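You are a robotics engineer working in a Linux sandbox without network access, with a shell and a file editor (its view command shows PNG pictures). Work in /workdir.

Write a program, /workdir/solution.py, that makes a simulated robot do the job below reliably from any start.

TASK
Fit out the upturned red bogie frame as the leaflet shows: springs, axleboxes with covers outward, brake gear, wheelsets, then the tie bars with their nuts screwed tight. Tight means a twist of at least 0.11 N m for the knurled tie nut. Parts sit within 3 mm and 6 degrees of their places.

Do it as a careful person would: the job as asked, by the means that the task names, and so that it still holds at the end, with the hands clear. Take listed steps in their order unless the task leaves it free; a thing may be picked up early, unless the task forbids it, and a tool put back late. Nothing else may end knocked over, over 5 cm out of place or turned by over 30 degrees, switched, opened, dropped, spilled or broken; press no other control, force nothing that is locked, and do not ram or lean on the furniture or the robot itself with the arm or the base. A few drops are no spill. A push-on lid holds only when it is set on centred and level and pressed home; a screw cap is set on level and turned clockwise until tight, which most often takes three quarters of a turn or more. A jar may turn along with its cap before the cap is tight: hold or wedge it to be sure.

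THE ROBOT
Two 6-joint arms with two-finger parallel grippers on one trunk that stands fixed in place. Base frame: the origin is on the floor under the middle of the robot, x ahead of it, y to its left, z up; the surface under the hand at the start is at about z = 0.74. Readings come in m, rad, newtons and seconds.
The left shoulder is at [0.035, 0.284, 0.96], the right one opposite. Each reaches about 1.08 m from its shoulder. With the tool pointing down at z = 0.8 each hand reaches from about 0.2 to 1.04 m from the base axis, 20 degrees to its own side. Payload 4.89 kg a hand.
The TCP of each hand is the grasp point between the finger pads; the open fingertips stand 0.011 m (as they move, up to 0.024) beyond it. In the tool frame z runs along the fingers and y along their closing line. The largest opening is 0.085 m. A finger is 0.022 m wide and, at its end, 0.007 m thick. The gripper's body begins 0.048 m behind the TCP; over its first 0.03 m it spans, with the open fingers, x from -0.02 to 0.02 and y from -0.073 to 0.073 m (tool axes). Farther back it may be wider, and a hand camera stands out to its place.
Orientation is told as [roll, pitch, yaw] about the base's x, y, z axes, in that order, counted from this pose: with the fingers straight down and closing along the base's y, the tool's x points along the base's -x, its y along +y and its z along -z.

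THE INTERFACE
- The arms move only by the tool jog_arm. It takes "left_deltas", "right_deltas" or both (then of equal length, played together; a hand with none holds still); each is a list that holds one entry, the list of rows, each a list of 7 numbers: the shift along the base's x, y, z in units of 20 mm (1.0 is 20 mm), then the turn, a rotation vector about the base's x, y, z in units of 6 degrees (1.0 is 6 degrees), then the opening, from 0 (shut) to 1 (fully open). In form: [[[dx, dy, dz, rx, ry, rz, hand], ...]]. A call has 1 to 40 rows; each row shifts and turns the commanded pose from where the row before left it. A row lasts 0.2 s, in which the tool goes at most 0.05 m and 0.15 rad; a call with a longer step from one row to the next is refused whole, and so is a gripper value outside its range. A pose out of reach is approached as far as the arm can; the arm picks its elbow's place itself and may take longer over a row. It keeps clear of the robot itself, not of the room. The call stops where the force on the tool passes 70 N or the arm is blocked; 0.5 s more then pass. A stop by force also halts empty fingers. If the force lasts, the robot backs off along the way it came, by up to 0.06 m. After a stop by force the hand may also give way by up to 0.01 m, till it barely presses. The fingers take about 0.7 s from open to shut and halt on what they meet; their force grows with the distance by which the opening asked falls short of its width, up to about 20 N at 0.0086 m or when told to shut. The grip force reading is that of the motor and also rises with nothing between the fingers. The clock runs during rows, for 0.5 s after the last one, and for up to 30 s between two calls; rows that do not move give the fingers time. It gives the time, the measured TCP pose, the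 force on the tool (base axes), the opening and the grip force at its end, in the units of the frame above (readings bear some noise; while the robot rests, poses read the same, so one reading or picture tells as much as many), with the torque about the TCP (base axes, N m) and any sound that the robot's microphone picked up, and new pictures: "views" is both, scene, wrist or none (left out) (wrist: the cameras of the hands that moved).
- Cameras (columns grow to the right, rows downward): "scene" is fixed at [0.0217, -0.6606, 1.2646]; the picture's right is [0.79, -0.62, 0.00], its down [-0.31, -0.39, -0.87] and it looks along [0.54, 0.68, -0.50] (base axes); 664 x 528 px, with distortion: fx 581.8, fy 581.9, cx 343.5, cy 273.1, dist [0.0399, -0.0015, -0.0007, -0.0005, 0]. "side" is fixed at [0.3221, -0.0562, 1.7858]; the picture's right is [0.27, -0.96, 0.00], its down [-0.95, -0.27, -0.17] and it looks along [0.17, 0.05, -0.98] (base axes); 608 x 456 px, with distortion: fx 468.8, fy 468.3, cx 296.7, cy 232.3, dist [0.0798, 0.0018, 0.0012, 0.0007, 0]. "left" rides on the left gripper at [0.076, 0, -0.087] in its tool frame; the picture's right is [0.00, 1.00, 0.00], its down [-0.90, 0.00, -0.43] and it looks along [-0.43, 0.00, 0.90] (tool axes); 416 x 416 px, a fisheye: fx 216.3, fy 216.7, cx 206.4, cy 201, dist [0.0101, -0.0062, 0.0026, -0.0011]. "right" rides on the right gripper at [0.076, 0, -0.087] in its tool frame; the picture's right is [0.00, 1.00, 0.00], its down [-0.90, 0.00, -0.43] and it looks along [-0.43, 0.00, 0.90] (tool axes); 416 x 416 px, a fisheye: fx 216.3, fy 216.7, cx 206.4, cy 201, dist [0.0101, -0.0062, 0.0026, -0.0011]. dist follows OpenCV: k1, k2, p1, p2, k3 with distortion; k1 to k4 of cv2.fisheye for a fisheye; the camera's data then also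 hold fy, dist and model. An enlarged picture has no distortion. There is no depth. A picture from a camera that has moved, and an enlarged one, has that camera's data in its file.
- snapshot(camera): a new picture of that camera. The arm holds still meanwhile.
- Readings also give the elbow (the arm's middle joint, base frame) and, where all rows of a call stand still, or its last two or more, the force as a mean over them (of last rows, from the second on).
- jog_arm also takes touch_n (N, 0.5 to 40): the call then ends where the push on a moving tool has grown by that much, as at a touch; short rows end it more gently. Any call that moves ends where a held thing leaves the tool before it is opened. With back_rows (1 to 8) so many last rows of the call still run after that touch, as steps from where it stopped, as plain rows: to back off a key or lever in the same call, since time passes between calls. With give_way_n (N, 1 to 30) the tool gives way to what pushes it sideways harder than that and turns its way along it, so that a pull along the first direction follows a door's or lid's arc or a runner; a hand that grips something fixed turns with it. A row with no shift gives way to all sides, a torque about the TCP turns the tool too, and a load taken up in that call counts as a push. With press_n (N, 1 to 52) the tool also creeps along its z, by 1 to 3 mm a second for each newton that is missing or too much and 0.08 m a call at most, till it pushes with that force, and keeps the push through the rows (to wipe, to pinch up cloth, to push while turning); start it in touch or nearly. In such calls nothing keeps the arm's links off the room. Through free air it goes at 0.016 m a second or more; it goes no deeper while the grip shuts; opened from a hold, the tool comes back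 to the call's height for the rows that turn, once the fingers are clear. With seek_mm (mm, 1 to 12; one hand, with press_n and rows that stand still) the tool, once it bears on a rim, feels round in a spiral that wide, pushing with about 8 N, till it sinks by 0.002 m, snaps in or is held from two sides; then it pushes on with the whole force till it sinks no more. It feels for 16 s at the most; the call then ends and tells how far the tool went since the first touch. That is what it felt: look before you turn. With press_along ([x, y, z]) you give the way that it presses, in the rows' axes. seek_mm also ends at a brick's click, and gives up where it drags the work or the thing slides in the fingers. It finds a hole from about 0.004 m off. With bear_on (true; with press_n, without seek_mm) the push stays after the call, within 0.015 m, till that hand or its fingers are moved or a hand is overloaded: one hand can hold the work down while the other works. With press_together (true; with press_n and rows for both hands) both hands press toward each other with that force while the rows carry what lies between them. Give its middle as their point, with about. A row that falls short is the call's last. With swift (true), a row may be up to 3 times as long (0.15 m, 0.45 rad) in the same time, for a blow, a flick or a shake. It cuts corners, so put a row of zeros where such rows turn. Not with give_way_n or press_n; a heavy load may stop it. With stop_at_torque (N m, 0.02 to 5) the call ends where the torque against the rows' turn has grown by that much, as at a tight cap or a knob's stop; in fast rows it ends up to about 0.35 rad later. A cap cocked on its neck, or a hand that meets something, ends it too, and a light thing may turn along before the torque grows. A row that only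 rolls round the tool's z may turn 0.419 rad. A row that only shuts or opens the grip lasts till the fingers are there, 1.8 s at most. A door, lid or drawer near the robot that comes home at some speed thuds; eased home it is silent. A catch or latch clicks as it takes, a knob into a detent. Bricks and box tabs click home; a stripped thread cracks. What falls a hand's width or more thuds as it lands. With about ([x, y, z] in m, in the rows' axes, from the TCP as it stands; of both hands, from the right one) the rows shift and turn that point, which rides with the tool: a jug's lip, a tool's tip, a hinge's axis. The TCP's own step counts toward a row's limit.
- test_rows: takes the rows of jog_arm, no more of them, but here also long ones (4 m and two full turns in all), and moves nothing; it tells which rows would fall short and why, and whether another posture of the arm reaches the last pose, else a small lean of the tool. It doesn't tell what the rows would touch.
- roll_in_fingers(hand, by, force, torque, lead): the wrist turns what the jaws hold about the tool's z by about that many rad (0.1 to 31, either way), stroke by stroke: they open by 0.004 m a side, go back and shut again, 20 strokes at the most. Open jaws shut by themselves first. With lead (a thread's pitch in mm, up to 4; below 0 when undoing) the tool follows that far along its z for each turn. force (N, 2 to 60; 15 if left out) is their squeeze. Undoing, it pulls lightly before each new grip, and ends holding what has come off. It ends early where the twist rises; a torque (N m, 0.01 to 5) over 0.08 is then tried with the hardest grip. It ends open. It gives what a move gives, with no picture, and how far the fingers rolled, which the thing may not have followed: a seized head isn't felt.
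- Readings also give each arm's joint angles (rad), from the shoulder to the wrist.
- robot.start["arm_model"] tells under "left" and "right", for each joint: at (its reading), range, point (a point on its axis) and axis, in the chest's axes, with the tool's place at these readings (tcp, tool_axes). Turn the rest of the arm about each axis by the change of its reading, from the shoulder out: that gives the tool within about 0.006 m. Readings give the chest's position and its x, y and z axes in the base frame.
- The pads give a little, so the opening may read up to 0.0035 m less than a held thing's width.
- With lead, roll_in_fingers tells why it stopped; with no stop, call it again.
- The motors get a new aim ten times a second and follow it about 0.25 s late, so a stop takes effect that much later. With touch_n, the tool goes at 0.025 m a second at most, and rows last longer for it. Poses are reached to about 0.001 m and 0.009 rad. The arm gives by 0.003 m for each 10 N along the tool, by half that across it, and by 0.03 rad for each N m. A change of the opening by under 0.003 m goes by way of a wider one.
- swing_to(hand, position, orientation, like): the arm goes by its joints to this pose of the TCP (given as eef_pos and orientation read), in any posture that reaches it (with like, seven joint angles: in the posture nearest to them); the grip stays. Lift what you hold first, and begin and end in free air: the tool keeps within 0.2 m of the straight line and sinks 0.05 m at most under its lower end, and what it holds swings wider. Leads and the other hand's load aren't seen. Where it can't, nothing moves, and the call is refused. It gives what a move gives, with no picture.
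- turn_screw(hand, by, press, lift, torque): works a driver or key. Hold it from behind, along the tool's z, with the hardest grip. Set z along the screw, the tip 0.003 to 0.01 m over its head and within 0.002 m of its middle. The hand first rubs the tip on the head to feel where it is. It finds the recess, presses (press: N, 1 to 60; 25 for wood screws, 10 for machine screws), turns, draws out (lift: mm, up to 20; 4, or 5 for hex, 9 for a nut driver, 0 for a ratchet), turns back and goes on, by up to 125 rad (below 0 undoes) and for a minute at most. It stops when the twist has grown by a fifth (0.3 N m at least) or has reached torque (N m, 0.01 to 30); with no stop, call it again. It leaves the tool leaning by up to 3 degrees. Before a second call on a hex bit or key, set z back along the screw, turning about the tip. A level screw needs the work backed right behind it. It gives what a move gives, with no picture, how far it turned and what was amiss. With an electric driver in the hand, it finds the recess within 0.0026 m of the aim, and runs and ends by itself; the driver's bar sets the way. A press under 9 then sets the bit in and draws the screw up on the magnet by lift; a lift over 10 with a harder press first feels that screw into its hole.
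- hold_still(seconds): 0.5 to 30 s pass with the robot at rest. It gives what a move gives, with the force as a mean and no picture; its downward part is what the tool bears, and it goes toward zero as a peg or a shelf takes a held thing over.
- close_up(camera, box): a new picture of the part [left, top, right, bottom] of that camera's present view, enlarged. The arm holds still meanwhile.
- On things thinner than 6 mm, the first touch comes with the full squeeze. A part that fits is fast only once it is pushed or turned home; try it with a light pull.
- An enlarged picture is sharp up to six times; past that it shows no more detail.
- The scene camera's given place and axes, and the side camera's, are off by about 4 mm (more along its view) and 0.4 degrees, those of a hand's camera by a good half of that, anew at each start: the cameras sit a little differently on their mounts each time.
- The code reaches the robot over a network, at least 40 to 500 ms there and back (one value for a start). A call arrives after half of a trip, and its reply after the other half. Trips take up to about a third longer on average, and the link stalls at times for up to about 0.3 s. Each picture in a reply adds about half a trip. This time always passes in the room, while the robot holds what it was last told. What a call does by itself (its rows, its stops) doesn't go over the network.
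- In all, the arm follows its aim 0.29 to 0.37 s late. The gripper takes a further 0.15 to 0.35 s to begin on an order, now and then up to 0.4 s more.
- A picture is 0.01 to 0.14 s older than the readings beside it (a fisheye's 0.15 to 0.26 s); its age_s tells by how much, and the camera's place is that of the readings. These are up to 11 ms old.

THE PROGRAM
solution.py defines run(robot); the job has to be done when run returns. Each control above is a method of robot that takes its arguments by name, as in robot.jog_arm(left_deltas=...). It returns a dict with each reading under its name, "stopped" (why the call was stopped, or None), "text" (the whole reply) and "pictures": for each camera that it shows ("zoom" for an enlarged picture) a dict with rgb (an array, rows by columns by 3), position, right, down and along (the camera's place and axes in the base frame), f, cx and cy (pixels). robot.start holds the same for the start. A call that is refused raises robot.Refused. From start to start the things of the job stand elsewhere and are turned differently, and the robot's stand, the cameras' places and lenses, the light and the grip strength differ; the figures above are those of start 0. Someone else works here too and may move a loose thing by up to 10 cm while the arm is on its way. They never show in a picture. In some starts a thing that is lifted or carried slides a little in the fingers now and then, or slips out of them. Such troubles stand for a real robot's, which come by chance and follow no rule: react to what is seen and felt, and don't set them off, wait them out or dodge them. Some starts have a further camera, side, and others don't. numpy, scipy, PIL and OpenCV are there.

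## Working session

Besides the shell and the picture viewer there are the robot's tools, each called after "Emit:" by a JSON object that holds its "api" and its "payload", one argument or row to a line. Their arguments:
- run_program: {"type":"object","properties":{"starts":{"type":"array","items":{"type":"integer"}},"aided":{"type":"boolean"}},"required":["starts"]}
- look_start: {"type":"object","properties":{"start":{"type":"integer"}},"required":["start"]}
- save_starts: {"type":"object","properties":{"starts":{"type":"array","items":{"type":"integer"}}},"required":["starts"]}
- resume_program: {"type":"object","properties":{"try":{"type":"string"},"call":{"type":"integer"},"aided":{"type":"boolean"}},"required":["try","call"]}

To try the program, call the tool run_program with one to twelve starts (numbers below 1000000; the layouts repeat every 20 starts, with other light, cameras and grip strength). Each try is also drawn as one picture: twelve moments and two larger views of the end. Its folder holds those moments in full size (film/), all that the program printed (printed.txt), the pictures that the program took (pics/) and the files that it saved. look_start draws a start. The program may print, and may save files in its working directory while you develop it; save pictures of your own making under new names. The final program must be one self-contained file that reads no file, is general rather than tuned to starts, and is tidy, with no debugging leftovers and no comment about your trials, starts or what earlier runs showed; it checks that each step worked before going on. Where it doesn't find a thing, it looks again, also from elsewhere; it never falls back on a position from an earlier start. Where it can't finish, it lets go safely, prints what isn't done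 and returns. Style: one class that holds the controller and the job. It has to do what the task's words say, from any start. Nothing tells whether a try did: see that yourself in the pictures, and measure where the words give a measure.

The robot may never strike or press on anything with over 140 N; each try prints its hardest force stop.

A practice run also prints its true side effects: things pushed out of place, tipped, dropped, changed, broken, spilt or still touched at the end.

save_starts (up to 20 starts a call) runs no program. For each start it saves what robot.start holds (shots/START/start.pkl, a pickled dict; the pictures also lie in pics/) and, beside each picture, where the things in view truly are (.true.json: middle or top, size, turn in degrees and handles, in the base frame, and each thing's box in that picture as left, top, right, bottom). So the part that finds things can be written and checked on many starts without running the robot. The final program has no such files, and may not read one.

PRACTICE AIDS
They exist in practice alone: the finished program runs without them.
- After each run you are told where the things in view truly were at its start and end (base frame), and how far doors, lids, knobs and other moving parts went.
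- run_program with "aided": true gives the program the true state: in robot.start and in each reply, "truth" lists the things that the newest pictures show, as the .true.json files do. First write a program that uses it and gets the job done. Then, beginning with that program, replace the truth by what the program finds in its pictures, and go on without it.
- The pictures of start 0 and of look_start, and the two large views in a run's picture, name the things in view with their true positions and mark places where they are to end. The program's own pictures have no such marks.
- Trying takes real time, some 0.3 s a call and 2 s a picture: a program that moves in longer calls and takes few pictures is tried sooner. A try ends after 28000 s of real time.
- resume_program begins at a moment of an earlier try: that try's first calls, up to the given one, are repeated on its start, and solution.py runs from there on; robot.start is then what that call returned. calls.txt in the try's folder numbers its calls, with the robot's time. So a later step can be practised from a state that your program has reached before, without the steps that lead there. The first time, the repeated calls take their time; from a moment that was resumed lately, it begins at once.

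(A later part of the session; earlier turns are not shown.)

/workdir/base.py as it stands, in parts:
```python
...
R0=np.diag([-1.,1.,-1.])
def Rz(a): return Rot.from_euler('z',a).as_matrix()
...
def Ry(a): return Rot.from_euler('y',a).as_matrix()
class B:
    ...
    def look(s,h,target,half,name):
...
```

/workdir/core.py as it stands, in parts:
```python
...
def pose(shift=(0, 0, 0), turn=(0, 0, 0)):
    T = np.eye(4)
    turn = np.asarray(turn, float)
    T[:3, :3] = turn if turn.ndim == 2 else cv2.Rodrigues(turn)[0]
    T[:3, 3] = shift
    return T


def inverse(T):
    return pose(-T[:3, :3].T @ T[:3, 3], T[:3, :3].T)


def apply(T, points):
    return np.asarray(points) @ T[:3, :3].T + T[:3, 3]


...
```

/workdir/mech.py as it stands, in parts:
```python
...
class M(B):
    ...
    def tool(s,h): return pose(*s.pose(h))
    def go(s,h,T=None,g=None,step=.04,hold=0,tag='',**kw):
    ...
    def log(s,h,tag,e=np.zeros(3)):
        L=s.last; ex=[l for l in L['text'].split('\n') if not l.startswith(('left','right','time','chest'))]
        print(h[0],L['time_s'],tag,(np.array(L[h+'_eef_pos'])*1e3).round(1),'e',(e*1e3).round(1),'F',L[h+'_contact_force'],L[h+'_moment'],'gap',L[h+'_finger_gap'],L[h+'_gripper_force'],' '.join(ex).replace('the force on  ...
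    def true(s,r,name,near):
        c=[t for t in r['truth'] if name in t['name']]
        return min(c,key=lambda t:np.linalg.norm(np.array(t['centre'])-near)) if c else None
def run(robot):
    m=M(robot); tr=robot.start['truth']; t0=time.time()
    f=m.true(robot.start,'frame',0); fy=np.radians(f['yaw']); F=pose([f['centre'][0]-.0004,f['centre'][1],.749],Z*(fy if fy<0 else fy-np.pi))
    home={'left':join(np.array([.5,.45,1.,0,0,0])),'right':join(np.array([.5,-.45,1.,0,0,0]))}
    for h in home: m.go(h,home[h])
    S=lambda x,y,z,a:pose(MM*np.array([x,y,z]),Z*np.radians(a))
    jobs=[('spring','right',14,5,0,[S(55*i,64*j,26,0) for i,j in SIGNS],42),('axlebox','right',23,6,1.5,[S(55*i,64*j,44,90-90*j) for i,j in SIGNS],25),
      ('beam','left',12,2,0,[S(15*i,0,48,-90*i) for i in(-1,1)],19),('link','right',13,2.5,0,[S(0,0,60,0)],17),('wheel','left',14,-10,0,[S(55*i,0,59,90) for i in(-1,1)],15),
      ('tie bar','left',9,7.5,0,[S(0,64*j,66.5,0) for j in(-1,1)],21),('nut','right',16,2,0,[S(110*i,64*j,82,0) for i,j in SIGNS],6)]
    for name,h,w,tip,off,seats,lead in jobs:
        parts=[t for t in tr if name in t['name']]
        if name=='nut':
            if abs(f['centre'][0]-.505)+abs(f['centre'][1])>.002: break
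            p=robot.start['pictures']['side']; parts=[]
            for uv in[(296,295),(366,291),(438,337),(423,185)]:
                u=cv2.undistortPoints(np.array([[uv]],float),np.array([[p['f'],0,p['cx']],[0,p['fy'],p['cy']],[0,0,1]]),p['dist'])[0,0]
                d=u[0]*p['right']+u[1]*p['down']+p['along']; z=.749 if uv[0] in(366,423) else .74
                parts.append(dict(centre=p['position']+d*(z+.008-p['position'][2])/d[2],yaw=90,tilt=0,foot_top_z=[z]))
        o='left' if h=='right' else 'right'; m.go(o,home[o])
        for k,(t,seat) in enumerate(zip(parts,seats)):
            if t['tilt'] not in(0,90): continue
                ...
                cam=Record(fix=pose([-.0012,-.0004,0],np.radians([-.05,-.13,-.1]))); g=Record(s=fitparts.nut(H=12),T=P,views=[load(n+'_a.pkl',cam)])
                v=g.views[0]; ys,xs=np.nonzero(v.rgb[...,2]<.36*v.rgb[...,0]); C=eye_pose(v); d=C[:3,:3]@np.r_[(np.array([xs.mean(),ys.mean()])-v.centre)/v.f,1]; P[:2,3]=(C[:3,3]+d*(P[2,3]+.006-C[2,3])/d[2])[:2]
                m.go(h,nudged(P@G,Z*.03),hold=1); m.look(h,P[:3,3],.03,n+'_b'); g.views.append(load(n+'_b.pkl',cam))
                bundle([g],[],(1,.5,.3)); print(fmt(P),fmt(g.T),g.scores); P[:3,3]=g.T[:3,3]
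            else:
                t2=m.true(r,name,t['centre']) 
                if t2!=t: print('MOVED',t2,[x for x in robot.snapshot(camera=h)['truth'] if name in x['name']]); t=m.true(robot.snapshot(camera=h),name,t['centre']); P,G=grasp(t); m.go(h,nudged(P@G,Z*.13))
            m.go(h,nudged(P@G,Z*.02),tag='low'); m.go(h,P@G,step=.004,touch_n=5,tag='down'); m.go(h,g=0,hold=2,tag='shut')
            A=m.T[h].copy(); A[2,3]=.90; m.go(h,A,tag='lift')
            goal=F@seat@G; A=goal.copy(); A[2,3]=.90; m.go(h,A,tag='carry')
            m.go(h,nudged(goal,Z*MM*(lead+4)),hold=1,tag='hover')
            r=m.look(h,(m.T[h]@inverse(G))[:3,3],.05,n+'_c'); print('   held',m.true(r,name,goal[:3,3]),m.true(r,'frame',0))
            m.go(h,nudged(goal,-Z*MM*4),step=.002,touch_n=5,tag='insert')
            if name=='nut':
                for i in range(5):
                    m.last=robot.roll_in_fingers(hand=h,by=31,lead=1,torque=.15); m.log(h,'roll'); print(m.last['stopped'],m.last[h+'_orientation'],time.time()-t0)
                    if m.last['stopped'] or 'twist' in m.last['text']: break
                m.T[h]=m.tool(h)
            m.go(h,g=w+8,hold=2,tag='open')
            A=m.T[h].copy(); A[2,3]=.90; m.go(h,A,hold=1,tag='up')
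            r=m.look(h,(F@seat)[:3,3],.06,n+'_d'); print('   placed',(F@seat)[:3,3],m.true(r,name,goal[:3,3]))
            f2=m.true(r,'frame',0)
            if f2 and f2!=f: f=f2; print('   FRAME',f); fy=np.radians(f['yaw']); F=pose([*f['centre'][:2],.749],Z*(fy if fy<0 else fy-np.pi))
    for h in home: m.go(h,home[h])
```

View /workdir/runs/006_start0/film.png

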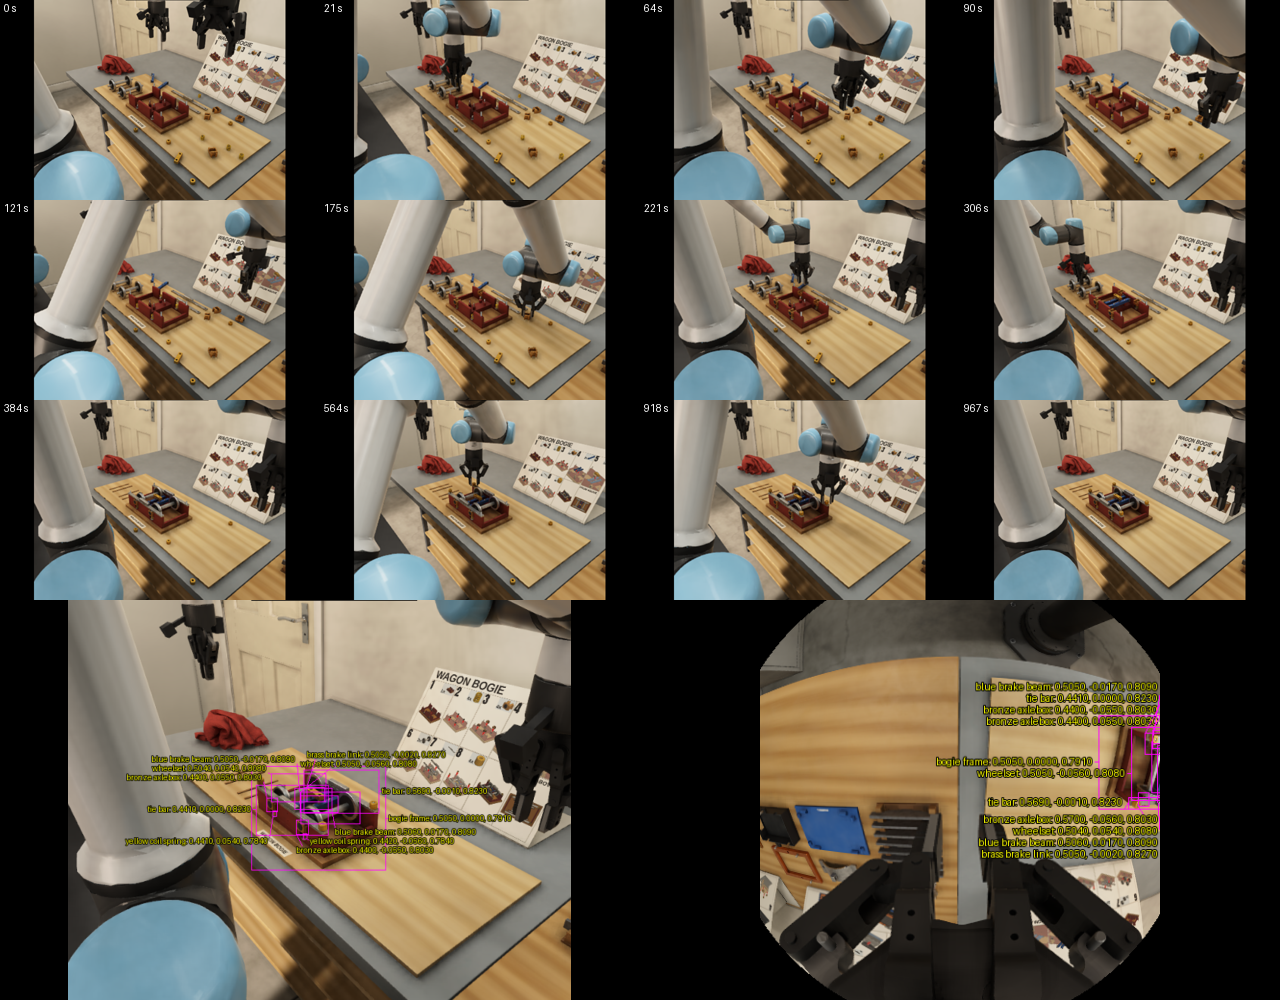

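```bash
cd /workdir
python3 - <<'E'
s=open('mech.py').read()
s=s.replace("""    for h in home: m.go(h,home[h])
    S=""","""    def stand(target,dist,yaw,pitch,roll=0):
        R=Rz(yaw)@Ry(pitch)@pose(turn=X*roll)[:3,:3]@R0
        return pose(np.array(target)-dist*R@np.array([-.43,0,.9028])-R@np.array([.076,0,-.087]),R)
    m.go('left',home['left'])
    for h,ys in(('right',(-.44,-.22,0)),('left',(.44,.22))):
        k=0
        for iy,y in enumerate(ys):
            for x in (-.07,.17)[::(-1)**iy]:
                c=F[:3,3]+[x,y,0]; m.go(h,stand(c,.42,0,.444),hold=1,tag='tile'); m.look(h,c,.15,f'tile_{h}{k}'); k+=1
        sg=1 if h=='left' else -1
        for k,(yaw,pitch,d,off) in enumerate([(0,-.2,.24,[0,.06*sg]),(1.5,.444,.27,[0,-.04]),(1.5,-.15,.25,[.0,.05]),(-1.5,-.15,.25,[0,-.05]),(-1.5,.444,.38,[0,0])]):
            c=F[:3,3]+[*off,.05]; m.go(h,stand(c,d,yaw,pitch),hold=1,tag='cal'); m.look(h,c,d*.42,f'cal_{h}{k}')
        m.go(h,home[h])
    tr=robot.snapshot(camera='side')['truth']; print('AFTER SURVEY',[t for t in tr if t not in robot.start['truth']])
    S=""")
s=s.replace("if abs(f['centre'][0]-.505)+abs(f['centre'][1])>.002: break","break")
s=s.replace("""        print(h[0],L['time_s']""","""        if getattr(s,'watch',None):
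            t=s.true(L,s.watch,np.array(L[h+'_eef_pos'])); print('      inhand',t and ((apply(inverse(s.tool(h)),t['centre'])*1e3).round(1),t['yaw'],t['tilt']))
        print(h[0],L['time_s']""")
s=s.replace("""            A=m.T[h].copy(); A[2,3]=.90; m.go(h,A,tag='lift')
""","""            m.watch=name
            def lost():
                if m.last[h+'_finger_gap']>.004: return False
                m.watch=None; A=m.T[h].copy(); A[2,3]=1; m.go(h,A,85); m.go(h,home[h]); print('LOST',[x for x in robot.snapshot(camera='side')['truth'] if name in x['name']]); return True
            A=m.T[h].copy(); A[2,3]=.90; m.go(h,A,tag='lift')
            if lost(): continue
""")
s=s.replace("m.go(h,A,tag='carry')\n","m.go(h,A,tag='carry')\n            if lost(): continue\n")
s=s.replace("tag='hover')\n","tag='hover')\n            if lost(): continue\n")
s=s.replace("            m.go(h,g=w+8,hold=2,tag='open')","            m.watch=None; m.go(h,g=w+8,hold=2,tag='open')")
open('mech.py','w').write(s)
E
cp mech.py solution.py
```

```text
(no output)
```

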